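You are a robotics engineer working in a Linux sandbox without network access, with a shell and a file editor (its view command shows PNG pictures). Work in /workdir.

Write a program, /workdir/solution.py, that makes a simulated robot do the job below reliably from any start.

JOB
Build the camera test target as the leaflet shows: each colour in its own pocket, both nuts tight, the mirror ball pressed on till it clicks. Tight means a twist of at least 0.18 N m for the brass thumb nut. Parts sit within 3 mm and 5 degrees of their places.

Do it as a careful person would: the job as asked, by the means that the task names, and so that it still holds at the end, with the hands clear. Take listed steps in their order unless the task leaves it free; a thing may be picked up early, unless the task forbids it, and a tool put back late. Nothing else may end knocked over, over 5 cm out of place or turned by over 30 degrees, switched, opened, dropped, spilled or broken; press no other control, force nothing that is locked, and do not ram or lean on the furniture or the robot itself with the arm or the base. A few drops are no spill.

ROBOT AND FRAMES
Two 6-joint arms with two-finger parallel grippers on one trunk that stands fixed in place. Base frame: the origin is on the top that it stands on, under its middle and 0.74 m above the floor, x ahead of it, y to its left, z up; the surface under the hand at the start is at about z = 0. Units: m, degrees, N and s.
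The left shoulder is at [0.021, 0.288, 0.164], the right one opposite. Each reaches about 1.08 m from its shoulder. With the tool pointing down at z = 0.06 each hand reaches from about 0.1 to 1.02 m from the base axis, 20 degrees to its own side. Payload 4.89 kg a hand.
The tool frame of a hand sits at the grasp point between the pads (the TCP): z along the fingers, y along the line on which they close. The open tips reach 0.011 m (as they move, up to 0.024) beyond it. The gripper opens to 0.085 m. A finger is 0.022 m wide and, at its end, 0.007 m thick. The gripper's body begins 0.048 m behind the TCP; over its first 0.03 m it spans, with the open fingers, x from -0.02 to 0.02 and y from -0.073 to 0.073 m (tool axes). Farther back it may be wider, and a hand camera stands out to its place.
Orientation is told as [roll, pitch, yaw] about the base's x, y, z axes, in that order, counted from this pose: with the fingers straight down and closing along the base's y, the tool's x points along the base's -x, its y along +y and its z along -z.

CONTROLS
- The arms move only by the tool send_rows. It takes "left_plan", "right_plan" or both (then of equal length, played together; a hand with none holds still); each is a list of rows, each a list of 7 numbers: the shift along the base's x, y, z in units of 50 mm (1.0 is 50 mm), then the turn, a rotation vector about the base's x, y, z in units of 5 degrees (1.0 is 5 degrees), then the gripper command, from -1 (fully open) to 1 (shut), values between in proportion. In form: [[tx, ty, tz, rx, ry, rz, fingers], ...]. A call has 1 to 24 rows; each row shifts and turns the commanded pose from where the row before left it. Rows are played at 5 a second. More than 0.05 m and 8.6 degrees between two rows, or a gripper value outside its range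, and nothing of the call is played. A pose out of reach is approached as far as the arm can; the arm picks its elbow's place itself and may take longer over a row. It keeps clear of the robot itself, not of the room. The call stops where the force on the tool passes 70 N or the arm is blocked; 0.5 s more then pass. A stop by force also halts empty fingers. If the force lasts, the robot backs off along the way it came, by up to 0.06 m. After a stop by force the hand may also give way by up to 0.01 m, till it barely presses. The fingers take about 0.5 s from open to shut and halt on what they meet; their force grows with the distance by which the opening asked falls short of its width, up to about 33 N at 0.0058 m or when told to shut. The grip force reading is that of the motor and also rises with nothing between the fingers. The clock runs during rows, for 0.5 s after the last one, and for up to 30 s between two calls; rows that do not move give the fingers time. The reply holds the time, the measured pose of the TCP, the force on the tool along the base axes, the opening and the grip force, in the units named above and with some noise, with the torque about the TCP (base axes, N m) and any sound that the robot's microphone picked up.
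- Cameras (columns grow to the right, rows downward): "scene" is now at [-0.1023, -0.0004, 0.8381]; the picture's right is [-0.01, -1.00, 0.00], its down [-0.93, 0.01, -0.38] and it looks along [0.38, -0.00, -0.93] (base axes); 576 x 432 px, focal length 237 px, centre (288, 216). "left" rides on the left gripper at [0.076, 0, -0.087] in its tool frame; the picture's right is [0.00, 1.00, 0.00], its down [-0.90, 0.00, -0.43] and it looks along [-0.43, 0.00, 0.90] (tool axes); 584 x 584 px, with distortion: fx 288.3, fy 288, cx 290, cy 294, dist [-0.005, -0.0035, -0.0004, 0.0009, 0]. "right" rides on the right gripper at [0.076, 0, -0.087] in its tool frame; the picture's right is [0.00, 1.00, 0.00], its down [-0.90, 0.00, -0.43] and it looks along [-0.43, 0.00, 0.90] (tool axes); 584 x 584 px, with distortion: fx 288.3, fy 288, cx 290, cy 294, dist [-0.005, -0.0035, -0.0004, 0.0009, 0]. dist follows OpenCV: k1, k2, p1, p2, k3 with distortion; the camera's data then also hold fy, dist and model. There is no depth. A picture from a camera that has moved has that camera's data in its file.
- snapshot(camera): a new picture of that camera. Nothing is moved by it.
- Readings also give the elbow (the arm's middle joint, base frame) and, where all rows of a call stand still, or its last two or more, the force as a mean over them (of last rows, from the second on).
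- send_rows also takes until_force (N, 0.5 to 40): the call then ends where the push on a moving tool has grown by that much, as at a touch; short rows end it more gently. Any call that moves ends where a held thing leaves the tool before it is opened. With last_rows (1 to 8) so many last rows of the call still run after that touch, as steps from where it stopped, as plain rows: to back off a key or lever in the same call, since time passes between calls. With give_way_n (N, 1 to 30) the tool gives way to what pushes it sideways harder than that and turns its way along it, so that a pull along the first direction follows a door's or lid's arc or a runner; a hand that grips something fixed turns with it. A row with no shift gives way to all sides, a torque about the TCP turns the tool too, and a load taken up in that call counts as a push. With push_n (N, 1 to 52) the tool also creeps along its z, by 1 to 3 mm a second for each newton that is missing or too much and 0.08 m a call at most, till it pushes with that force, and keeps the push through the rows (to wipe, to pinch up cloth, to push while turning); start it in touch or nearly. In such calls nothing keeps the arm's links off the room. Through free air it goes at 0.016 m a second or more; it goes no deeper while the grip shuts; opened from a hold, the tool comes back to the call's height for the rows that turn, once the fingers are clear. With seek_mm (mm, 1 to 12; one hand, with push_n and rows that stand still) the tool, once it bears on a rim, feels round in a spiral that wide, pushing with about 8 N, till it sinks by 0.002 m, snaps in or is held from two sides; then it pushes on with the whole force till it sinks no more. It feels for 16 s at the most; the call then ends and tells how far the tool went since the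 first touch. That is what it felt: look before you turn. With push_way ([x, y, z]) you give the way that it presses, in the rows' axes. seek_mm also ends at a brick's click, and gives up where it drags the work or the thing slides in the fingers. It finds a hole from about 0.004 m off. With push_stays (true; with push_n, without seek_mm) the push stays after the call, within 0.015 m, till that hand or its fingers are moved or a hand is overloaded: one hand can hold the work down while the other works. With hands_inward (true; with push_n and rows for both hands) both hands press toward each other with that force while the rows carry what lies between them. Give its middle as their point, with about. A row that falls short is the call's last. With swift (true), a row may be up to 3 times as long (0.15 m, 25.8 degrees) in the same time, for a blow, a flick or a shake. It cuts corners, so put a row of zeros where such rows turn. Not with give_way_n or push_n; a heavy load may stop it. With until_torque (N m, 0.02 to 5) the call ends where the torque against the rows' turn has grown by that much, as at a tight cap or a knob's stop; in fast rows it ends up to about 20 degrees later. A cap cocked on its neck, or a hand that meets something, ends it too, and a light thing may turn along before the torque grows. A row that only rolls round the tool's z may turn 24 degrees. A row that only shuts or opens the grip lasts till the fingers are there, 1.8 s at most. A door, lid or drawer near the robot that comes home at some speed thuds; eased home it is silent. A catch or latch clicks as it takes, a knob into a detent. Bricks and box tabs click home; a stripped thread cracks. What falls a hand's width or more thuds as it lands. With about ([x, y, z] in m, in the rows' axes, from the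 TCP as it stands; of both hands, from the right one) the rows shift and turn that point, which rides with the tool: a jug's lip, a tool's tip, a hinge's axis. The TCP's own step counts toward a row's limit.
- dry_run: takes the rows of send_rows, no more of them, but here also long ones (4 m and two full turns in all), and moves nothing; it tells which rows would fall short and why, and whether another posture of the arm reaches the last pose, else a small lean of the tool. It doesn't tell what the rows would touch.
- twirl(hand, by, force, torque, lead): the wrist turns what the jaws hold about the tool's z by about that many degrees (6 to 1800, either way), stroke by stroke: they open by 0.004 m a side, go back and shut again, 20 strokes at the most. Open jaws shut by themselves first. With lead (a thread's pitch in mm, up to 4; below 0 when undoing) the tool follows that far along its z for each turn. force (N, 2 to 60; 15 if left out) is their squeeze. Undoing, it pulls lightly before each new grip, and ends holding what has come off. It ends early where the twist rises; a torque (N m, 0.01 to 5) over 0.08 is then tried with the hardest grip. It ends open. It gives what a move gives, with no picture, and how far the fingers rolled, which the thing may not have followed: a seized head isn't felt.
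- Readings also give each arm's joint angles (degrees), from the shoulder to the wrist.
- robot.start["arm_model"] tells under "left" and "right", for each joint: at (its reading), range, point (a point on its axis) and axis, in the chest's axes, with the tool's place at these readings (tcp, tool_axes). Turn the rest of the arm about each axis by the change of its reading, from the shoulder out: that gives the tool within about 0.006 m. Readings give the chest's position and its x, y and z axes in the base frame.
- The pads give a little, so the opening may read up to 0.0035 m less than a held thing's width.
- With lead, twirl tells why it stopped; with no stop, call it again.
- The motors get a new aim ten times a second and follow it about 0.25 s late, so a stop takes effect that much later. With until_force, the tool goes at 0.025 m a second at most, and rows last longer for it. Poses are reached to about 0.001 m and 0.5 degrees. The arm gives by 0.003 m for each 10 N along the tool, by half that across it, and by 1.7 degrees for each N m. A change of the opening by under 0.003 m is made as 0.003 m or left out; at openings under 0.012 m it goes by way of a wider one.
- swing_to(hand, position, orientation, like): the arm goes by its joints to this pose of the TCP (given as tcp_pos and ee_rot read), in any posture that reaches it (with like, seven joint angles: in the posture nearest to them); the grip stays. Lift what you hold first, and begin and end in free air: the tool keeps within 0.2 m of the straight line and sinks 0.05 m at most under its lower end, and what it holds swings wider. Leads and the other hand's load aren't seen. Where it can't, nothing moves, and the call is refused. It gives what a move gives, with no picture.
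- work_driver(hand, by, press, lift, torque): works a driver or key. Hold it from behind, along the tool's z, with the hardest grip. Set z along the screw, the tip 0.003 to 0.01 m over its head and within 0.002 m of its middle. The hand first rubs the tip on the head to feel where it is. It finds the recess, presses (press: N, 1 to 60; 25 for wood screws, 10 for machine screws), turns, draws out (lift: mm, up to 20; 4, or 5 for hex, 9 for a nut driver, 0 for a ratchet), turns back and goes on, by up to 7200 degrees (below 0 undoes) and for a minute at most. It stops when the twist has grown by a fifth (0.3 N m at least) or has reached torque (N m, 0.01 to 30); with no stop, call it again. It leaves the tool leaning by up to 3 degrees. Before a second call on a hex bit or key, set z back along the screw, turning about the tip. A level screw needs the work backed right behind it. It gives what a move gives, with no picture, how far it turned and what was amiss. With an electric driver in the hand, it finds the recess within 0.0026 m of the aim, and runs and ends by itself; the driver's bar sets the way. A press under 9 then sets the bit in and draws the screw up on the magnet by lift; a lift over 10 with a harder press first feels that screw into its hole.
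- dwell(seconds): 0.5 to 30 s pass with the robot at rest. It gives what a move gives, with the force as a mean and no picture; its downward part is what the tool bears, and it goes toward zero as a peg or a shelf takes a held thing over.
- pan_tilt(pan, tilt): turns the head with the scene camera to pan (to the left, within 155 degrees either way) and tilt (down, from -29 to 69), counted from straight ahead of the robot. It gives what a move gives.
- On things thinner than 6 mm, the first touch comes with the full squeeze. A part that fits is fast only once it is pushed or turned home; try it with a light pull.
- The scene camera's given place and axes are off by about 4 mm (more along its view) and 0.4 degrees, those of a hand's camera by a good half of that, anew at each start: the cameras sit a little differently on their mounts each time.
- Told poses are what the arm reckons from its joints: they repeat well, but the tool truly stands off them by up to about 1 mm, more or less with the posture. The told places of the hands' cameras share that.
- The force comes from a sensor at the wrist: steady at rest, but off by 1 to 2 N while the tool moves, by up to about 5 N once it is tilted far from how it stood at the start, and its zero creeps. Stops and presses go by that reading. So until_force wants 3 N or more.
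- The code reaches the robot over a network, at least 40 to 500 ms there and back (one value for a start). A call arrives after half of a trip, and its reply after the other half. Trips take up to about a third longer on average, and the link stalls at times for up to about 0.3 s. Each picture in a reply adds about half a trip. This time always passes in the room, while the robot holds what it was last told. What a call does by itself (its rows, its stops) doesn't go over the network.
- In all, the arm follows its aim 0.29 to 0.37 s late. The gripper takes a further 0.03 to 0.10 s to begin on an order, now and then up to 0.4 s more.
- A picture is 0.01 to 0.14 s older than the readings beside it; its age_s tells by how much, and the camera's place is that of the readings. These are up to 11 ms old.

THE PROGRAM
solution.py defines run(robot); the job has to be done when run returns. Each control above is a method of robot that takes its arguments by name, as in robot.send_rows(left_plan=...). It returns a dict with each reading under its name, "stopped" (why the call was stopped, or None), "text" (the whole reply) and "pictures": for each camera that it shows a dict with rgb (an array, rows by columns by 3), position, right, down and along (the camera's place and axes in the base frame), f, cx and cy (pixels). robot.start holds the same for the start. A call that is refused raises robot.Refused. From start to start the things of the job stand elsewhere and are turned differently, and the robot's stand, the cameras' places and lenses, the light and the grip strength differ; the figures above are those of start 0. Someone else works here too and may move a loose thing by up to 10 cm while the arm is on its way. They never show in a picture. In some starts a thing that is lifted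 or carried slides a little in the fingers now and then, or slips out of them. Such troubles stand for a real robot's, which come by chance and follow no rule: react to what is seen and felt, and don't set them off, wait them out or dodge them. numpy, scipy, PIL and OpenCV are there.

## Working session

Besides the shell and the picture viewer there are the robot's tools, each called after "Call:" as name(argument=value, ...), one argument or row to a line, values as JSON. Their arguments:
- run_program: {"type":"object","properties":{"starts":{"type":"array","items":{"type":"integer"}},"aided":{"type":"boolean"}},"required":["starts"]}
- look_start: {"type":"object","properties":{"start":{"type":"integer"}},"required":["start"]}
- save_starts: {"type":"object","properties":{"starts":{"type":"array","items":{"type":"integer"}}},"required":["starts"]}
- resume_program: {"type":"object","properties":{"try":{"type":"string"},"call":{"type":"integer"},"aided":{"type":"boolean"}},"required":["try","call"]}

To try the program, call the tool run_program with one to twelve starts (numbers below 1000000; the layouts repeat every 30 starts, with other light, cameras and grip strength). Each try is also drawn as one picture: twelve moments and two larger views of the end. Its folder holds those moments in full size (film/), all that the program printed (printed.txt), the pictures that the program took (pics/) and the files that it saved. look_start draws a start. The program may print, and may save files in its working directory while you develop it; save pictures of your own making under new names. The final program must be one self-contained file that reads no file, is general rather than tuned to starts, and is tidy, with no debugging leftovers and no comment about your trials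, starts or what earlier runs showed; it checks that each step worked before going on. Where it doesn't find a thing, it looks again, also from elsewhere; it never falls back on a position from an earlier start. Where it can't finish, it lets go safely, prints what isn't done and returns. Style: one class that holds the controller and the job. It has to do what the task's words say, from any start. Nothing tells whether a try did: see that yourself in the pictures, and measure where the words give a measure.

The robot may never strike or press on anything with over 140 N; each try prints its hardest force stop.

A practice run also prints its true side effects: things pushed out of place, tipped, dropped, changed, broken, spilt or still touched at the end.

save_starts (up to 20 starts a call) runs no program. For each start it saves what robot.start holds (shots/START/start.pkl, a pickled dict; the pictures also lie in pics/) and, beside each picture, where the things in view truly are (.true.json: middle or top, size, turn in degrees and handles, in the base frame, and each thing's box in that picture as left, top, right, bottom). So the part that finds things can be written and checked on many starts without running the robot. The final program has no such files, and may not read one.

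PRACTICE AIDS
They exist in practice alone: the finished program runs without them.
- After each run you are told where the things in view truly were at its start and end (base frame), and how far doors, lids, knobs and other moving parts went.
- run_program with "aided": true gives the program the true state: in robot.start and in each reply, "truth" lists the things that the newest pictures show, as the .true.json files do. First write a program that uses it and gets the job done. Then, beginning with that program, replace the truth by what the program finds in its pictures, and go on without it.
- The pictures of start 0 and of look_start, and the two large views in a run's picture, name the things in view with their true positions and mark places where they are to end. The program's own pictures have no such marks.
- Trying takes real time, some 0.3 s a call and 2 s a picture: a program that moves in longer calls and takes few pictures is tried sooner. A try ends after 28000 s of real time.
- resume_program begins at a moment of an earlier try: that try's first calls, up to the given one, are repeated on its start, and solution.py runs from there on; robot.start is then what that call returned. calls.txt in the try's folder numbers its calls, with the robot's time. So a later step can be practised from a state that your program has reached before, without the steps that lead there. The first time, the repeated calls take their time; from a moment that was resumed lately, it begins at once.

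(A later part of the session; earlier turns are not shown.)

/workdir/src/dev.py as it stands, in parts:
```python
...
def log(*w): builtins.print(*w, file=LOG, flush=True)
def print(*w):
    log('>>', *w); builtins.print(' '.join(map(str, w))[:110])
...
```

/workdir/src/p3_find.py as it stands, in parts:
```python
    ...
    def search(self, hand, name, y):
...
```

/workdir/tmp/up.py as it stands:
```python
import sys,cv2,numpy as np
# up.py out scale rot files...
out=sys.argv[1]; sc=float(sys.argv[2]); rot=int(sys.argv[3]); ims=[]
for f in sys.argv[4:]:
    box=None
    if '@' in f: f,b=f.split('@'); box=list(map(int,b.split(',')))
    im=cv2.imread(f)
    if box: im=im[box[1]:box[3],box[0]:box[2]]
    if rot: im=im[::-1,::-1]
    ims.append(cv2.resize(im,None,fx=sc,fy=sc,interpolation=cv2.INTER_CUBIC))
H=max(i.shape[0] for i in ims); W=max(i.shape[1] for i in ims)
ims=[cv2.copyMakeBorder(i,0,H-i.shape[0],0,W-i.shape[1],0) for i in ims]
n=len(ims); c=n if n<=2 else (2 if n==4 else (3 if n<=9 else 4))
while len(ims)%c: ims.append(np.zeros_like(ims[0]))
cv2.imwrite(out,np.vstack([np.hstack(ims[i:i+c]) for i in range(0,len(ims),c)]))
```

Call:
run_program(
  starts=[0,1,2,3],
  aided=true,
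)

```text
start 0: the program ran to its end; ended at 1101 s after 867 calls; force stops 0; side effects: none; picture: runs/016_start0/film.png
truly, at the start (base frame, m): target base middle [0.23, 0.019, 0.02], turned -93.0 degrees; red block middle [0.225, -0.289, 0.013], turned 92.0 degrees; green block middle [0.311, -0.347, 0.013], turned -91.0 degrees; blue block middle [0.233, -0.194, 0.013], turned -91.0 degrees; white block middle [0.318, -0.258, 0.013], turned 151.0 degrees; grey block middle [0.231, -0.346, 0.013], turned -91.0 degrees; yellow block middle [0.313, -0.195, 0.013], turned -91.0 degrees; window mask middle [0.298, 0.315, 0.025], turned -90.0 degrees; brass thumb nut middle [0.196, 0.39, 0.012], turned -90.0 degrees; brass thumb nut middle [0.196, 0.32, 0.012], turned -90.0 degrees; mirror ball middle [0.192, 0.245, 0.035], turned -90.0 degrees; target leaflet middle [0.518, 0.042, 0.133], turned -95.0 degrees; yellow t-shirt middle [0.518, -0.371, 0.036], its own corners (two of the hem, then the upper outer ends) [[0.439, -0.375, 0.005], [0.511, -0.367, 0.005], [0.567, -0.469, 0.005], [0.463, -0.294, 0.005]], the middle of its top edge [0.602, -0.394, 0.009], 20% lying open; blue washing tub middle [0.515, -0.38, 0.043], turned -90.0 degrees; block tray middle [0.272, -0.27, 0.006], turned -91.0 degrees
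truly, at the end (base frame, m): target base middle [0.229, 0.02, 0.02], turned -93.0 degrees; red block middle [0.235, 0.075, 0.019], turned -3.0 degrees; green block middle [0.233, 0.019, 0.019], turned -93.0 degrees; blue block middle [0.23, -0.036, 0.019], turned -93.0 degrees; white block middle [0.179, 0.078, 0.019], turned 177.0 degrees; grey block middle [0.177, 0.022, 0.019], turned -93.0 degrees; yellow block middle [0.174, -0.033, 0.019], turned -93.0 degrees; window mask middle [0.204, 0.021, 0.038], turned -93.0 degrees; brass thumb nut middle [0.211, 0.125, 0.04], turned 148.0 degrees; brass thumb nut middle [0.199, -0.082, 0.04], turned -107.0 degrees; mirror ball middle [0.295, 0.017, 0.059], turned -180.0 degrees; yellow t-shirt middle [0.518, -0.371, 0.036], its own corners (two of the hem, then the upper outer ends) [[0.439, -0.375, 0.005], [0.511, -0.367, 0.005], [0.567, -0.469, 0.005], [0.463, -0.294, 0.005]], the middle of its top edge [0.602, -0.394, 0.009], 20% lying open; blue washing tub middle [0.515, -0.38, 0.043], turned -90.0 degrees; folded blue t-shirt middle [0.535, 0.485, 0.031], turned -89.0 degrees; folded red t-shirt middle [0.545, 0.489, 0.01], turned -91.0 degrees; mask tray middle [0.26, 0.315, 0.008], turned -90.0 degrees
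blue block: the hand stopped on its way (stopped in row 4 (right hand): the held thing left the tool; the comm
white block: the hand stopped on its way (stopped in row 14 (right hand): the held thing left the tool; the co
white block: it isn't in the fingers
first nut: it doesn't go into its seat
second nut: it isn't where it was
The camera test target is built.

start 1: the program ran to its end; ended at 1039 s after 683 calls; force stops 0; side effects: none; picture: runs/016_start1/film.png
truly, at the start (base frame, m): target base middle [0.251, -0.023, 0.02], turned -98.0 degrees; red block middle [0.289, -0.332, 0.013], turned 104.0 degrees; green block middle [0.35, -0.384, 0.013], turned -86.0 degrees; blue block middle [0.258, -0.238, 0.013], turned -86.0 degrees; white block middle [0.344, -0.308, 0.013], turned -86.0 degrees; grey block middle [0.27, -0.39, 0.013], turned -86.0 degrees; yellow block middle [0.338, -0.232, 0.013], turned -86.0 degrees; window mask middle [0.353, 0.305, 0.025], turned -94.0 degrees; brass thumb nut middle [0.228, 0.333, 0.012], turned -83.0 degrees; brass thumb nut middle [0.237, 0.263, 0.012], turned -83.0 degrees; mirror ball middle [0.243, 0.188, 0.035], turned -83.0 degrees; target leaflet middle [0.568, -0.023, 0.133], turned -98.0 degrees; yellow t-shirt middle [0.568, -0.42, 0.036], its own corners (two of the hem, then the upper outer ends) [[0.489, -0.425, 0.005], [0.561, -0.417, 0.005], [0.617, -0.519, 0.005], [0.513, -0.344, 0.005]], the middle of its top edge [0.652, -0.443, 0.009], 20% lying open; blue washing tub middle [0.565, -0.43, 0.043], turned -90.0 degrees; block tray middle [0.304, -0.311, 0.006], turned -86.0 degrees; mask tray middle [0.301, 0.266, 0.008], turned -83.0 degrees
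truly, at the end (base frame, m): target base middle [0.251, -0.022, 0.02], turned -97.0 degrees; red block middle [0.262, 0.033, 0.019], turned 83.0 degrees; green block middle [0.255, -0.023, 0.019], turned -97.0 degrees; blue block middle [0.248, -0.078, 0.019], turned -97.0 degrees; white block middle [0.206, 0.04, 0.019], turned -97.0 degrees; grey block middle [0.2, -0.016, 0.019], turned -97.0 degrees; yellow block middle [0.193, -0.071, 0.019], turned -97.0 degrees; window mask middle [0.227, -0.019, 0.038], turned -97.0 degrees; brass thumb nut middle [0.215, -0.122, 0.04], turned -138.0 degrees; brass thumb nut middle [0.24, 0.084, 0.04], turned 139.0 degrees; mirror ball middle [0.317, -0.03, 0.059], turned -97.0 degrees; yellow t-shirt middle [0.568, -0.42, 0.036], its own corners (two of the hem, then the upper outer ends) [[0.489, -0.425, 0.005], [0.561, -0.417, 0.005], [0.617, -0.519, 0.005], [0.513, -0.344, 0.005]], the middle of its top edge [0.652, -0.443, 0.009], 20% lying open; blue washing tub middle [0.565, -0.43, 0.043], turned -90.0 degrees; folded blue t-shirt middle [0.585, 0.436, 0.031], turned -89.0 degrees; block tray middle [0.304, -0.311, 0.006], turned -86.0 degrees; mask tray middle [0.301, 0.266, 0.008], turned -83.0 degrees
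green block: the fingers met something
The camera test target is built.

start 2: the program ran to its end; ended at 290 s after 258 calls; force stops 0; side effects: none; picture: runs/016_start2/film.png
truly, at the start (base frame, m): target base middle [0.226, -0.058, 0.02], turned 167.0 degrees; green block middle [0.299, -0.416, 0.013], turned -84.0 degrees; blue block middle [0.204, -0.272, 0.013], turned -84.0 degrees; white block middle [0.291, -0.34, 0.013], turned -84.0 degrees; yellow block middle [0.284, -0.265, 0.013], turned -84.0 degrees; window mask middle [0.28, 0.21, 0.025], turned -99.0 degrees; brass thumb nut middle [0.19, 0.3, 0.012], turned -99.0 degrees; brass thumb nut middle [0.18, 0.231, 0.012], turned -99.0 degrees; mirror ball middle [0.164, 0.157, 0.035], turned -99.0 degrees; target leaflet middle [0.521, -0.055, 0.133], turned -80.0 degrees; yellow t-shirt middle [0.518, -0.47, 0.036], its own corners (two of the hem, then the upper outer ends) [[0.439, -0.475, 0.005], [0.511, -0.467, 0.005], [0.567, -0.569, 0.005], [0.463, -0.394, 0.005]], the middle of its top edge [0.602, -0.493, 0.009], 20% lying open; blue washing tub middle [0.515, -0.48, 0.043], turned -90.0 degrees; mask tray middle [0.242, 0.216, 0.008], turned -99.0 degrees; block tray middle [0.252, -0.344, 0.006], turned -84.0 degrees
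truly, at the end (base frame, m): target base middle [0.226, -0.058, 0.02], turned 167.0 degrees; red block middle [0.232, -0.349, 0.013], turned -99.0 degrees; green block middle [0.293, -0.378, 0.013], turned -81.0 degrees; blue block middle [0.17, -0.049, 0.019], turned -103.0 degrees; white block middle [0.291, -0.331, 0.013], turned -86.0 degrees; grey block middle [0.219, -0.424, 0.013], turned -84.0 degrees; yellow block middle [0.284, -0.265, 0.013], turned -84.0 degrees; window mask middle [0.28, 0.21, 0.025], turned -99.0 degrees; brass thumb nut middle [0.19, 0.3, 0.012], turned -99.0 degrees; brass thumb nut middle [0.18, 0.231, 0.012], turned -99.0 degrees; mirror ball middle [0.164, 0.157, 0.035], turned -99.0 degrees; folded blue t-shirt middle [0.535, 0.386, 0.031], turned -89.0 degrees; yellow t-shirt middle [0.518, -0.47, 0.036], its own corners (two of the hem, then the upper outer ends) [[0.439, -0.475, 0.005], [0.511, -0.467, 0.005], [0.567, -0.569, 0.005], [0.463, -0.394, 0.005]], the middle of its top edge [0.602, -0.493, 0.009], 20% lying open; blue washing tub middle [0.515, -0.48, 0.043], turned -90.0 degrees; folded red t-shirt middle [0.545, 0.39, 0.01], turned -91.0 degrees; block tray middle [0.252, -0.344, 0.006], turned -84.0 degrees
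green block: the hand stopped on its way (stopped in row 5 (right hand): the held thing left the tool; the com
green block: the fingers met something
green block: the fingers met something
green block: the fingers met something
green block: the fingers met something
green block: the fingers met something
green block: the fingers met something
green block: the fingers met something
Stopped: the green block isn't in its place. Not done: the pockets filled, the mask laid on, both nuts tight,

start 3: the program ran to its end; ended at 776 s after 576 calls; force stops 0; side effects: none; picture: runs/016_start3/film.png
truly, at the start (base frame, m): target base middle [0.284, -0.03, 0.02], turned -165.0 degrees; red block middle [0.268, -0.318, 0.013], turned -85.0 degrees; green block middle [0.354, -0.386, 0.013], turned -85.0 degrees; blue block middle [0.26, -0.242, 0.013], turned -85.0 degrees; white block middle [0.324, -0.323, 0.013], turned -177.0 degrees; grey block middle [0.275, -0.394, 0.013], turned -85.0 degrees; yellow block middle [0.34, -0.235, 0.013], turned -85.0 degrees; window mask middle [0.341, 0.265, 0.025], turned -89.0 degrees; brass thumb nut middle [0.237, 0.338, 0.012], turned -89.0 degrees; mirror ball middle [0.236, 0.193, 0.035], turned -89.0 degrees; target leaflet middle [0.591, 0.037, 0.133], turned -89.0 degrees; yellow t-shirt middle [0.568, -0.42, 0.036], its own corners (two of the hem, then the upper outer ends) [[0.489, -0.425, 0.005], [0.561, -0.417, 0.005], [0.617, -0.519, 0.005], [0.513, -0.344, 0.005]], the middle of its top edge [0.652, -0.443, 0.009], 20% lying open; blue washing tub middle [0.565, -0.43, 0.043], turned -90.0 degrees; block tray middle [0.307, -0.314, 0.006], turned -85.0 degrees; mask tray middle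 [0.303, 0.264, 0.008], turned -89.0 degrees; folded blue t-shirt middle [0.585, 0.436, 0.031], turned -89.0 degrees
truly, at the end (base frame, m): target base middle [0.283, -0.029, 0.02], turned -164.0 degrees; red block middle [0.337, -0.018, 0.019], turned -74.0 degrees; green block middle [0.284, -0.033, 0.019], turned -74.0 degrees; blue block middle [0.23, -0.049, 0.019], turned -74.0 degrees; white block middle [0.322, 0.036, 0.019], turned -164.0 degrees; grey block middle [0.269, 0.02, 0.019], turned -74.0 degrees; window mask middle [0.276, -0.006, 0.038], turned 16.0 degrees; brass thumb nut middle [0.345, 0.051, 0.042], turned -93.0 degrees; brass thumb nut middle [0.376, 0.022, 0.041], turned -165.0 degrees; mirror ball middle [0.236, 0.193, 0.035], turned -89.0 degrees; yellow t-shirt middle [0.568, -0.42, 0.036], its own corners (two of the hem, then the upper outer ends) [[0.489, -0.425, 0.005], [0.561, -0.417, 0.005], [0.617, -0.519, 0.005], [0.513, -0.344, 0.005]], the middle of its top edge [0.652, -0.443, 0.009], 20% lying open; blue washing tub middle [0.565, -0.43, 0.043], turned -90.0 degrees; folded blue t-shirt middle [0.585, 0.436, 0.031], turned -89.0 degrees; block tray middle [0.307, -0.314, 0.006], turned -85.0 degrees; mask tray middle [0.303, 0.264, 0.008], turned -89.0 degrees; folded red t-shirt middle [0.595, 0.44, 0.01], turned -91.0 degrees
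white block: it isn't in the fingers
first nut: it doesn't sit right
second nut: it isn't where it was
second nut: it isn't where it was
second nut: it isn't where it was
second nut: it isn't where it was
second nut: it isn't where it was
second nut: it isn't where it was
second nut: it isn't where it was
second nut: it isn't where it was
Stopped: the second nut isn't in its place. Not done: both nuts tight, the mirror ball pressed on.
```

```bash
cd /workdir && grep -v -E "  base |found" runs/016_start0/log.txt | cut -c1-150 | sed 's/  */ /g'
```

```text
 [32 37s v6] cal left [ 3. -1. -1.3 0. 0.2 -0.1] [230.1 18.2 0. -93.3 0. ]
 [60 76s v13] cal right [ 0.2 -2.4 -7. 0.1 0.1 0.1] [230.2 18. 0. -93.4 0. ]
 [79 99s v18] closed [ 233.8 -194.6 4.1 -1. 0.1] T(233 -194 f4 y-91 t0)
 [81 100s v19] lifted [ 233.6 -194.6 19.3 -1. 0.1] T(233 -195 f19 y-91 t0)
 [81 100s v19] picked blue block right [ 233.9 -194.1 4.1 -0.9 0. ] pose [-0.1 -1. ] 0.036
 STOP 84 stopped in row 4 (right hand): the held thing left the tool; the commanded pose is now the measured one
>> blue block: the hand stopped on its way (stopped in row 4 (right hand): the held thing left the tool; the commanded pose is now the measured one)
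 [105 126s v24] closed [ 239.4 -189.6 4.3 5.3 0.2] T(239 -190 f4 y-85 t0)
 [107 128s v25] lifted [ 239.2 -189.8 18.6 5.3 0.2] T(238 -190 f19 y-85 t0)
 [107 128s v25] picked blue block right [ 239.4 -189.8 4.3 5.2 0.1] pose [0. 5.3] 0.036
 [111 131s v26] held [-0.3 -0.2 -0.3 0. 0. 0. ] r0.74 [230. -38.2 35.1 -3.8 0.2] T(229 -38 f35 y-94 t0)
 [114 135s v26] above -0.1 err [ 0.2 -0.1 -0.1 0.1 -0.1 0.2] F [0.2, 0.4, 1.4]
 [124 145s v28] sits blue block True [ 0. 0.3 -0.4 -0. -0. -0. ] r0.76 T(231 -38 f10 y-93 t0)
 [137 160s v31] closed [ 311.6 -347.2 4.3 -0.8 0.1] T(311 -347 f4 y-91 t0)
 [139 162s v32] lifted [ 311.4 -347. 18.9 -0.8 0.1] T(311 -347 f19 y-91 t0)
 [139 162s v32] picked green block right [ 311.6 -346.9 4.3 -0.6 0.1] pose [-0. -0.8] 0.036
 [143 166s v33] held [ 0.1 -0.2 -0.1 -0. -0. 0. ] r0.73 [233.6 17.3 35.1 -3.2 0.2] T(233 17 f35 y-93 t0)
 [146 171s v33] above -0.1 err [ 0.2 0.2 -0.1 -0. -0.1 -0.1] F [-0.2, 0.5, 1.5]
 [156 180s v35] sits green block True [-0.3 0.3 -0.9 -0. -0. 0.3] r0.78 T(234 18 f10 y-93 t0)
 [171 194s v38] closed [ 225.9 -289.2 4.7 2.2 0.1] T(225 -289 f4 y92 t0)
 [173 196s v39] lifted [ 225.5 -289.2 19.4 2.2 0.1] T(225 -289 f18 y92 t0)
 [173 196s v39] picked red block right [ 225.9 -288.9 4.7 2. 0.1] pose [19.7 2.2] 0.036
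 [177 200s v40] held [-0.3 -0.3 -0.4 -0. -0. 0. ] r0.84 [238. 73.5 34.6 -3.7 0.1] T(237 74 f34 y87 t0)
 [180 205s v40] above 0.1 err [ 0.3 0.6 -0. -0.1 0. -0.2] F [-1.6, -0.9, 1.6]
 [190 214s v42] sits red block True [-1.1 0.6 -1.1 -0. -0. 0. ] r0.81 T(238 75 f10 y87 t0)
 [203 230s v45] closed [ 313.5 -194.9 4.2 -0.7 0. ] T(313 -195 f4 y-91 t0)
 [205 231s v46] lifted [ 313.7 -195. 18.5 -0.7 0. ] T(313 -195 f18 y-91 t0)
 [205 231s v46] picked yellow block right [ 313.5 -194.9 4.2 -0.7 0.1] pose [ 0. -0.7] 0.036
 [209 235s v47] held [ 0.1 -0.2 0.3 -0. -1.4 0. ] r0.91 [175.5 -35.7 35.5 -3.5 1.1] T(175 -35 f35 y-94 t0)
 [212 240s v47] above 0.7 err [ 0.1 -0.3 0.8 0.1 -0.1 -0.1] F [0.1, 0.4, 1.6]
 [222 249s v49] sits yellow block True [-0. -0.3 0.6 -1.5 3.2 -0.3] r0.86 T(175 -35 f10 y-93 t0)
 [235 262s v52] closed [ 232. -346. 4.8 -0.7 0.3] T(231 -346 f4 y-91 t0)
 [237 264s v53] lifted [ 231.6 -345.9 19.6 -0.7 0.3] T(231 -346 f19 y-91 t0)
 [237 264s v53] picked grey block right [ 232. -345.9 4.8 -0.6 0.1] pose [19.8 -0.6] 0.036
 [241 268s v54] held [-0.2 -0.2 -0.2 -0. 0.1 0. ] r0.65 [179.4 21.7 35. -3.3 0.2] T(178 22 f34 y-93 t0)
 [244 273s v54] above 0.4 err [ 0. -0.4 0.5 -0.1 -0.1 0.1] F [-1.6, 0.1, 1.0]
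 [254 283s v56] sits grey block True [ 0.4 0.4 -0.2 0. 0. -0. ] r0.79 T(179 21 f10 y-93 t0)
 [267 297s v59] closed [ 318.3 -258.2 4.7 -29.1 0.1] T(318 -258 f4 y151 t0)
 [269 299s v60] lifted [ 318.5 -258.2 19.2 -29.1 0.1] T(318 -258 f19 y151 t0)
 [269 299s v60] picked white block right [ 318.4 -258.1 4.7 -29.3 0.1] pose [ 0.2 -29.1] 0.036
 STOP 272 stopped in row 14 (right hand): the held thing left the tool; the commanded pose is now the measured one
>> white block: the hand stopped on its way (stopped in row 14 (right hand): the held thing left the tool; the commanded pose is now the measured one)
 [293 327s v65] closed [185. 80.2 14.8 -2.3 9.8] T(182 81 f10 y177 t14)
 STOP 294 stopped in row 2 (right hand): the held thing left the tool; the commanded pose is now the measured one
 [295 328s v66] lifted [184.9 80.4 28.1 -2.3 9.8] T(182 77 f10 y176 t0)
 [295 328s v66] picked white block right [185.1 81.2 14.8 -2.1 10.3] pose [-0.1 -2.3] 0.0
>> white block: it isn't in the fingers
 [319 355s v71] closed [182.9 76.8 9.7 -3.9 0.1] T(182 77 f10 y176 t0)
 [321 356s v72] lifted [182.6 76.7 23.7 -3.9 0.1] T(182 77 f24 y176 t0)
 [321 356s v72] picked white block right [182.8 76.4 9.7 -3.9 0.1] pose [-0.1 -3.9] 0.036
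 [325 359s v73] held [ 0. -0.3 0.7 -0. -1.4 0.1] r0.80 [181. 76.5 35.9 -3.4 1.3] T(180 77 f36 y177 t0)
 [328 364s v73] above 0.7 err [ 0. 0.5 0.6 -0.1 0.3 0.2] F [-0.1, -0.6, 1.1]
 [338 373s v75] sits white block True [-1.5 -0.5 -0.9 -0. -0. 0.2] r0.79 T(181 78 f10 y177 t0)
 [346 380s v77] sits blue block True [ 0. 0.3 -0. -0. 0. 0.1] r0.77 T(231 -38 f10 y-93 t0)
 [346 380s v77] sits green block True [-0.1 0.2 -0.3 -0. -0. -0.1] r0.78 T(234 18 f10 y-93 t0)
 [346 380s v77] sits red block False [-0.1 0.3 -0.1 -0.2 -4.2 -0.6] r0.84 T(238 75 f10 y87 t0)
 [346 380s v77] sits yellow block True [ 0.5 -0.1 0.2 -0. 0. 0. ] r0.81 T(175 -35 f10 y-93 t0)
 [346 380s v77] sits grey block True [ 0.3 0.4 -0.2 0. 0. -0.1] r0.75 T(179 21 f10 y-93 t0)
 [346 380s v77] sits white block True [-1.4 -0.6 -0.8 -0. -0. 0.3] r0.83 T(181 78 f10 y177 t0)
 [365 405s v82] closed [237.7 74.6 10.8 86.6 0.1] T(238 75 f10 y87 t0)
 [367 407s v83] lifted [237.3 75.1 25.7 86.6 0.2] T(238 75 f25 y87 t0)
 [367 407s v83] picked red block right [237.7 74.6 10.8 86.5 0.1] pose [ 0. 86.6] 0.036
 [371 412s v84] held [ 1.6 -0.2 -1.6 -0. -0.8 0.1] r0.79 [237.8 73.7 33.6 -3.1 0.9] T(237 74 f34 y-3 t0)
 [374 416s v84] above -0.6 err [ 0.3 -0.2 -0.7 0.2 0.1 -0.1] F [-0.3, 0.5, 1.3]
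 [384 426s v86] sits red block True [-0.3 -0.1 -1. -0. -0. -0.2] r0.82 T(237 74 f10 y-4 t0)
 [392 433s v88] sits blue block True [ 0.2 0.4 -0.6 -0. -0. -0. ] r0.77 T(231 -38 f10 y-93 t0)
 [392 433s v88] sits green block True [-0.3 0.2 -0.8 -0. 0. 0.4] r0.80 T(234 18 f10 y-93 t0)
 [392 433s v88] sits red block True [-0.3 -0.1 -0.9 0. -0. -0.1] r0.84 T(237 74 f10 y-4 t0)
 [392 433s v88] sits yellow block True [ 0.5 -0.2 -0.1 -0. -0. 0. ] r0.81 T(175 -35 f10 y-93 t0)
 [392 433s v88] sits grey block True [ 0.2 0.3 -0.4 -0. 0. 0.2] r0.76 T(179 21 f10 y-93 t0)
 [392 433s v88] sits white block True [-1.5 -0.6 -0.8 -0. -0. 0.2] r0.83 T(181 78 f10 y177 t0)
 [407 454s v91] closed [297.9 314.7 14.9 -90. 0.1] T(298 315 f15 y-90 t0)
 [409 456s v92] lifted [297.4 314.7 29.4 -90. 0. ] T(298 315 f30 y-90 t0)
 [409 456s v92] picked mask left [297.9 314.7 14.9 -89.9 0. ] pose [ 0.1 -90. ] 0.0119
 [413 460s v93] held [-0.2 -0.1 0.3 0. 0.1 0.1] r0.79 [206.8 19.5 58.7 -93.1 0.3] T(207 20 f58 y-93 t0)
 [416 464s v93] above 0.2 err [ 0.1 0.3 0.1 0.1 -0.2 -0.1] F [0.1, -0.4, -2.6]
 [426 476s v95] sits mask True [ 0.1 0.1 0.2 -0. -0.1 -0.1] r0.93 T(206 20 f28 y-94 t0)
 [440 490s v98] closed [195.9 319.5 3.4 -59.9 0.5] T(196 319 f4 y-82 t1)
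 [442 492s v99] lifted [195.3 319.4 17.5 -59.9 0.4] T(196 319 f18 y-82 t1)
 [442 492s v99] picked first nut left [195.9 319.4 3.4 -60. 0.7] pose [ 25.1 -59.9] 0.0241
 [446 496s v100] held [ 0.5 0.1 3.3 -0. 0. -0. ] r0.66 [213.1 122.9 62.6 -15.1 0. ] T(213 123 f60 y-37 t1)
 [449 500s v100] above 2.6 err [-0.3 0.4 2.6 0.1 0. -0. ] F [0.4, 0.8, 0.1]
 [454 504s v101] held [-0.1 -0. 0. 0. -0. 0. ] r0.66 [212.7 122.3 59.9 -15.2 0. ] T(213 123 f58 y-37 t0)
 [457 508s v101] above 3.9 err [-0.3 0.2 4.1 0.2 0. 0.1] F [-0.2, 3.3, 0.3]
 STOP 458 stopped in row 4 (left hand): it sank and bears again, or is held from two sides; the commanded pose is now th
 SEEK ['the left tool went since the first touch: [-0.0001, 0.0011, 0.0002]']
 [458 512s v101] above 2.3 err [ 0. 0.9 2.5 -0.8 -0.2 -0.6] F [0.9, -1.5, 1.3]
 [463 516s v102] held [-0. 0. 0. 0. -0. 0.] r0.64 [212.8 123.2 58.6 -15.4 0.2] T(213 123 f56 y-37 t0)
 [466 520s v102] above 2.1 err [-0.2 0.5 2.3 -0.1 0. 0.1] F [0.1, 0.7, 1.6]
 STOP 467 stopped in row 4 (left hand): it sank and bears again, or is held from two sides; the commanded pose is now th
 SEEK ['the left tool went since the first touch: [-0.0001, -0.0001, -0.0002]']
 [467 526s v102] above 1.8 err [-0.3 0.4 2. 0.5 0. 1.2] F [1.3, 1.3, 1.4]
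 [472 529s v103] held [-0. -0. 0.1 0. -0. 0. ] r0.67 [213.1 123. 58.5 -15.1 0.1] T(213 123 f56 y-38 t1)
 [475 534s v103] above 2.0 err [ 0. 0.7 2.2 0. 0.2 -0.1] F [0.2, 0.6, 1.4]
 STOP 476 stopped in row 4 (left hand): it sank and bears again, or is held from two sides; the commanded pose is now th
 SEEK ['the left tool went since the first touch: [0.0, 0.0001, 0.0]']
 [476 538s v103] above 1.9 err [ 0. 0.7 2.1 -0.1 0.2 -0.5] F [0.4, -0.4, 1.7]
>> first nut: it doesn't go into its seat
 [503 571s v108] closed [195.6 389.4 2.9 -14.9 0.3] T(195 389 f4 y-81 t1)
 [505 572s v109] lifted [195.4 389.3 18.6 -15. 0.5] T(195 389 f20 y-81 t1)
 [505 572s v109] picked first nut left [195.6 389.5 2.9 -15. 0.3] pose [ 30.1 -14.9] 0.0245
 [509 576s v110] held [ 0.1 -0. 0.1 -0. -0. 0. ] r0.65 [212.2 123.8 58.8 -15.2 0.4] T(212 124 f60 y-81 t1)
 [512 581s v110] above -1.2 err [ 0.1 0.5 -1.1 0. 0.2 -0.2] F [0.8, 0.2, 1.5]
 [522 591s v112] sits first nut True [-1.1 0.3 -0.8 -0.2 0.6 0. ] r0.62 T(212 125 f38 y-81 t0)
>> second nut: it isn't where it was
 [605 725s v118] closed [194.4 319.3 3. -60.2 0.4] T(194 320 f4 y-82 t1)
 [607 727s v119] lifted [194.3 319.3 17.6 -60.2 0.4] T(194 320 f18 y-82 t1)
 [607 727s v119] picked second nut left [194.2 319.2 3. -60. 0.6] pose [ 25.1 -60.2] 0.0241
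 [611 731s v120] held [ 0.8 0.1 -0.6 0. -0.2 0. ] r0.73 [200.3 -84.7 58.6 -15.1 0.4] T(199 -84 f60 y-37 t0)
 [614 736s v120] above -1.8 err [ 0.9 0.6 -1.9 0.1 0. 0.1] F [0.3, 0.6, 1.5]
 [624 746s v122] sits second nut True [ 0.1 -0.1 -0.3 -0. -0.4 -0. ] r0.69 T(199 -82 f38 y-37 t0)
 [698 878s v123] first nut [0.0, 0.02, 0.04, 0.01, 0.02, 0.04, 0.02, 0.03, 0.03, 0.05, 0.02, 0.03]
 [713 900s v123] first nut [0.0, 0.02, 0.03, 0.02, 0.02, 0.0, 0.03, 0.02, 0.01, 0.02, 0.02, 0.03, 0.03]
 [734 932s v123] second nut [0.0, 0.04, 0.05, 0.04, 0.04, 0.05, 0.05, 0.04, 0.04, 0.04, 0.05, 0.04, 0.04]
 [745 948s v123] second nut [0.0, 0.06, 0.06, 0.07, 0.08, 0.08, 0.08, 0.1, 0.1]
 [759 965s v124] first nut [0.0, 0.12, 0.15]
 [776 985s v125] first nut [0.0, 0.0, 0.26, 0.26, 0.33, 0.38]
 [799 1014s v125] second nut [0.0, 0.04, 0.1, 0.11, 0.1, 0.12, 0.15, 0.14, 0.16, 0.17, 0.19, 0.2, 0.19, 0.25, 0.28, 0.3]
 [812 1032s v126] first nut [0.0, 0.43]
 [823 1046s v126] second nut [0.0, 0.03, 0.3, 0.44]
 [845 1074s v130] closed [192.1 244.6 4.3 74.8 0.1] T(192 245 f4 y-90 t0)
 [847 1075s v131] lifted [191.7 244.7 18.8 74.8 0.1] T(192 245 f18 y-90 t0)
 [847 1075s v131] picked ball left [191.8 244.7 4.3 75. 0.2] pose [-16.2 74.8] 0.0388
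 [851 1080s v132] held [ 0.3 -0. 0.1 -0. -0.1 -0. ] r0.78 [295.5 16.3 54.9 -15.1 0.1] T(295 16 f54 y-180 t0)
 [854 1085s v132] above 2.0 err [ 0.6 0. 1.6 -0. 0.1 -0.1] F [-2.0, 0.5, 1.3]
 HEARD 855 ['heard: snap']
 [855 1086s v132] above 0.4 err [ 0.9 0.1 -0. -0. -0.4 0. ] F [-0.7, 2.2, -1.9]
 [865 1096s v134] sits ball True [-0.2 0.6 0.3 -0.1 -0.5 0. ] r0.69 T(295 17 f28 y-180 t0)
>> The camera test target is built.
```

```bash
cd /workdir && cat > tmp/lg.py <<'E'
import sys,re
# lg.py dir [before] [after]: anomalies with context
for d in [a for a in sys.argv[1:] if not a.isdigit()]:
    n=[int(a) for a in sys.argv[1:] if a.isdigit()]+[2,0][len([a for a in sys.argv[1:] if a.isdigit()]):]
    L=[re.sub(' +',' ',l.rstrip())[:170] for l in open(d+'/log.txt') if not re.search(r'  base |\] cal ',l)]
    keep=set()
    for i,l in enumerate(L):
        bad=l.startswith('>>') or 'False' in l or 'SEEK' in l or 'Error' in l or 'File' in l or 'thud' in l
        m=re.search(r'held \[([^\]]*)\]',l)
        if m:
            x=list(map(float,m.group(1).split())); bad|=max(abs(x[0]),abs(x[2]))>1.5 or abs(x[4])>2.5
            t=re.search(r' t(\d+)\)',l); bad|=bool(t and int(t.group(1))>2)
        if bad: keep|=set(range(i-(n[0] if l.startswith('>>') else 0),i+1+n[1]))
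    print('==',d); last=None
    for i in sorted(keep):
        if 0<=i<len(L) and L[i]!=last: print(re.sub(r'stopped in row \d+ \(\w+ hand\): |; the comm.*','',L[i])); last=L[i]
E
python3 tmp/lg.py runs/016_start1 runs/016_start2 runs/016_start3 3 0 | head -70
```

```text
== runs/016_start1
 [85 126s v20] held [ 0.1 -0.7 -0. -0. -0.1 0. ] r0.74 [247.8 -80.5 35. -7.9 0.2] T(247 -80 f35 y-98 t0)
 [88 131s v20] above 0.1 err [ 0.1 0.3 -0. 0.1 -0.2 -0.1] F [0.4, 0.4, 1.0]
 [98 142s v22] sits blue block True [-0.2 -0.1 -0.4 0. 0. -0.2] r0.76 T(248 -79 f10 y-98 t0)
>> green block: the fingers met something
 [236 328s v52] held [ 1.6 -0.5 -0.2 -0. -1.3 -0. ] r0.62 [202.2 -17.6 35.1 -8. 1.3] T(199 -17 f34 y-98 t6)
 [244 337s v53] held [ 0.1 -0.1 -0. -0. -0. -0. ] r0.68 [201. -17.7 35.1 -7.9 0.2] T(198 -17 f34 y-98 t8)
 SEEK ['the right tool went since the first touch: [0.0014, -0.0006, 0.0001]']
 [667 1014s v95] held [ 1.2 0.1 -1.9 -0. 1.4 0. ] r0.77 [319.1 -31.2 52.9 -14.9 1.3] T(317 -31 f54 y-97 t0)
 HEARD 671 ['heard: snap']
 [671 1022s v95] above -1.5 err [ 1.7 -0.3 -1.8 0.1 -0.2 0.1] F [3.6, 2.4, 1.4]
 [681 1033s v97] sits ball True [ 0. 0.3 0.4 0.1 -0.3 0. ] r0.66 T(317 -30 f28 y-97 t0)
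>> The camera test target is built.
== runs/016_start2
 [114 125s v26] lifted [ 299.2 -414.8 18.3 6.1 0.1] T(299 -415 f18 y-84 t0)
 [114 125s v26] picked green block right [ 299.3 -415.2 4.1 5.8 0. ] pose [10.1 6. ] 0.036
 STOP 117 the held thing left the tool
>> green block: the hand stopped on its way (the held thing left the tool
 [125 135s v28] found {'red': [232, -350, 0, 81], 'yellow': [284, -263, 5, 6], 'grey': [219, -423, 3, 4], 'white': [292, -340, 3, 6], 'green': [293, -378, 2, 9]}
>> green block: the fingers met something
 [144 157s v32] found {'red': [232, -350, 0, 81], 'yellow': [284, -263, 5, 6], 'grey': [219, -423, 3, 4], 'white': [292, -340, 3, 6], 'green': [293, -378, 2, 9]}
>> green block: the fingers met something
 [163 180s v36] found {'red': [232, -350, 0, 81], 'yellow': [284, -263, 5, 6], 'grey': [219, -423, 3, 4], 'white': [292, -340, 3, 6], 'green': [293, -377, 2, 9]}
>> green block: the fingers met something
 [182 202s v40] found {'red': [232, -350, 0, 81], 'yellow': [284, -263, 5, 6], 'grey': [219, -423, 3, 4], 'white': [292, -340, 3, 6], 'green': [293, -377, 3, 9]}
>> green block: the fingers met something
 [203 224s v44] found {'red': [232, -350, 0, 81], 'yellow': [284, -263, 5, 6], 'grey': [219, -423, 3, 4], 'white': [292, -340, 3, 6], 'green': [293, -378, 1, 9]}
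>> green block: the fingers met something
 [222 247s v48] found {'red': [232, -350, 0, 81], 'yellow': [284, -263, 5, 6], 'grey': [219, -423, 3, 4], 'white': [292, -340, 3, 6], 'green': [293, -377, 2, 9]}
>> green block: the fingers met something
 [241 269s v52] found {'red': [232, -350, 0, 81], 'yellow': [284, -263, 5, 6], 'grey': [219, -423, 3, 4], 'white': [292, -340, 3, 6], 'green': [293, -377, 3, 9]}
>> green block: the fingers met something
>> Stopped: the green block isn't in its place. Not done: the pockets filled, the mask laid on, both nuts tight, the mirror ball pressed on.
== runs/016_start3
 [213 269s v48] held [ 0. -0.5 -0.1 -0. -0. 0. ] r0.58 [270. 18.5 34.5 15.2 0.3] T(270 19 f35 y-75 t0)
 [216 274s v48] above -0.1 err [-0.5 -0.4 0.1 0.2 0. 0.2] F [0.8, 0.2, 0.7]
 [226 284s v50] sits grey block True [ 0.6 0.1 -0.8 0. -0. 0.2] r0.75 T(270 19 f10 y-75 t0)
>> white block: it isn't in the fingers
 [339 428s v75] held [ 2.5 -0.2 -4.1 -0. -0.1 0. ] r0.67 [379.6 20.1 53.9 -15.2 0. ] T(379 21 f58 y-83 t1)
 [342 433s v75] above -1.5 err [-0.3 0.5 -1.5 -0. 0. -0.2] F [1.1, -0.5, -0.9]
 [352 444s v77] sits first nut False [ 2.2 -0.9 2.6 2. -32.7 0.4] r0.14 T(373 28 f25 y-86 t57)
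>> first nut: it doesn't sit right
 [379 476s v84] held [ 1.4 -0.1 -4.5 0. -0.2 -0. ] r0.51 [378.6 19.3 54.3 -15.1 0.2] T(378 20 f58 y-80 t1)
 [387 485s v85] held [ 0.1 -0.1 0. 0. 0. -0. ] r0.51 [377. 20.2 58.4 -15. 0.3] T(376 21 f62 y-81 t3)
 SEEK ['the left tool went since the first touch: [0.0006, -0.0004, -0.0052]']
 [396 505s v86] held [-0.1 -0.1 0. -0. 0. -0. ] r0.66 [376.7 19.9 58.5 -15.2 0.2] T(376 21 f62 y-82 t1)
 [399 510s v86] above -3.8 err [ 0.6 0.1 -3.7 -0.1 -0.2 0.2] F [3.6, -0.5, -3.7]
 [409 521s v88] sits first nut True [-0.1 0.7 0.4 -0.3 0.3 -0. ] r0.70 T(377 21 f38 y-82 t0)
>> second nut: it isn't where it was
 [476 642s v91] found {'second': [342, 56, 30, 0]}
>> second nut: it isn't where it was
 [490 660s v94] found {'second': [343, 56, 31, 0]}
>> second nut: it isn't where it was
 [508 687s v98] found {'second': [343, 56, 31, 0]}
>> second nut: it isn't where it was
 [522 705s v101] found {'second': [342, 56, 31, 0]}
>> second nut: it isn't where it was
 [536 724s v104] found {'second': [343, 56, 30, 0]}
>> second nut: it isn't where it was
 [550 742s v107] found {'second': [342, 56, 31, 0]}
>> second nut: it isn't where it was
 [564 760s v110] found {'second': [343, 55, 30, 0]}
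>> second nut: it isn't where it was
>> Stopped: the second nut isn't in its place. Not done: both nuts tight, the mirror ball pressed on.
```

```bash
cd /workdir && sed 's/  */ /g' runs/016_start1/log.txt | grep -A8 -E "\[23[06] |\[22[0-9] " | cut -c1-160 | head -16; grep -B1 -A3 "met something" runs/016_start1/log.txt | sed 's/  */ /g' | cut -c1-200; grep -A14 "white block: it isn" runs/016_start3/log.txt | sed 's/  */ /g' | cut -c1-160 | head -5;  grep -B12 "first nut: it doesn" runs/016_start3/log.txt | sed 's/  */ /g' | cut -c1-160; python3 tmp/up.py tmp/a.png 1 1 runs/016_start2/v29.png runs/016_start2/v30.png runs/016_start1/v24.png runs/016_start1/v52.png runs/016_start3/v75.png runs/016_start3/v92.png
```

```text
 [230 320s v50] closed [ 272.9 -391.1 3.3 5.4 5.9] T(270 -392 f4 y-85 t0)
 [232 322s v51] lifted [ 273. -391.2 18. 5.4 5.9] T(270 -391 f19 y-85 t0)
 [232 322s v51] picked grey block right [ 272.7 -389.3 3.3 5.1 8.1] pose [20.1 5.4] 0.0361
 [236 328s v52] held [ 1.6 -0.5 -0.2 -0. -1.3 -0. ] r0.62 [202.2 -17.6 35.1 -8. 1.3] T(199 -17 f34 y-98 t6)
 [236 328s v52] base [ 0.5 0.4 -0.2 0. -0. 0. ] 0.85 0.22 goal [ 0. 27.3 -7.8]
 [239 333s v52] above 3.6 err [ 0.2 -0.3 3.8 -0. 0.1 -0.1] F [0.0, 0.9, 1.1]
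 [244 337s v53] held [ 0.1 -0.1 -0. -0. -0. -0. ] r0.68 [201. -17.7 35.1 -7.9 0.2] T(198 -17 f34 y-98 t8)
 [244 337s v53] base [ 0. 0.3 -0.1 0. 0. 0. ] 0.86 0.20 goal [ 0. 27.3 -7.8]
 [247 342s v53] above 3.7 err [-0.4 0.1 4. -0.1 0.1 -0.1] F [0.1, 0.1, 1.8]
 STOP 248 stopped in row 4 (right hand): it sank and bears again, or is held from two sides; the commanded pose is now t
 SEEK ['the right tool went since the first touch: [0.0014, -0.0006, 0.0001]']
 [248 350s v53] above 1.5 err [ 2.5 -0.5 1.7 0.1 0.8 0.1] F [-1.7, 0.5, 1.7]
 [258 362s v55] sits grey block True [ 0.4 0.2 -0.9 0. 0. 0.1] r0.76 T(200 -17 f10 y-98 t0)
 [98 142s v22] sits blue block True [-0.2 -0.1 -0.4 0. 0. -0.2] r0.76 T(248 -79 f10 y-98 t0)
>> green block: the fingers met something
 [117 170s v26] found {'red': [291, -334, 2, 14], 'yellow': [341, -233, 3, 5], 'grey': [271, -391, 3, 5], 'white': [346, -309, 3, 4], 'green': [332, -409, 2, 5]}
 [130 190s v29] closed [ 332.3 -408.4 3.7 3.6 0.1] T(331 -409 f4 y-87 t0)
 [132 192s v30] lifted [ 331.7 -408.3 18.3 3.6 0.1] T(331 -409 f18 y-87 t0)
>> white block: it isn't in the fingers
 [246 311s v54] found {'white': [365, -394, 2, 5]}
 [259 330s v57] closed [ 363.8 -393.4 4.1 4.2 0.1] T(364 -393 f4 y-176 t0)
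 [261 332s v58] lifted [ 363.5 -393.6 18.8 4.2 0.1] T(364 -393 f19 y-176 t0)
 [261 332s v58] picked white block right [ 363.8 -393.6 4.1 4.2 0.1] pose [-0.1 4.2] 0.0359
 [303 385s v67] picked mask left [340.5 264.8 14.9 -89. 0. ] pose [ -0.1 -88.9] 0.012
 [307 391s v68] held [ 0.2 -0.2 0.2 0. 0.1 -0. ] r0.81 [278.4 -7.3 59.3 15.2 0.4] T(279 -7 f58 y15 t1)
 [307 391s v68] base [-0.2 -0.7 0. 0. 0. -0. ] 0.92 0.39 goal [-0. -0.2 15.1]
 [310 396s v68] above 0.2 err [-0.2 -0.1 0.2 -0.1 -0.1 0.2] F [-0.1, 0.2, -2.4]
 [320 406s v70] sits mask True [ 0.2 0. 0.3 -0. -0. 0. ] r0.87 T(277 -7 f28 y15 t0)
 [333 422s v73] closed [237.4 338.1 3.9 -14.9 0.6] T(239 338 f4 y-83 t1)
 [335 423s v74] lifted [237.3 338.1 17.9 -15. 0.6] T(239 338 f18 y-83 t1)
 [335 423s v74] picked first nut left [237.4 338.1 3.9 -15. 0.6] pose [ 24.9 -14.8] 0.0239
 [339 428s v75] held [ 2.5 -0.2 -4.1 -0. -0.1 0. ] r0.67 [379.6 20.1 53.9 -15.2 0. ] T(379 21 f58 y-83 t1)
 [339 428s v75] base [ 0.1 -0.1 -0. 0. 0. -0.1] 0.88 0.84 goal [ 0. 25.6 -15. ]
 [342 433s v75] above -1.5 err [-0.3 0.5 -1.5 -0. 0. -0.2] F [1.1, -0.5, -0.9]
 [352 444s v77] sits first nut False [ 2.2 -0.9 2.6 2. -32.7 0.4] r0.14 T(373 28 f25 y-86 t57)
>> first nut: it doesn't sit right
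```

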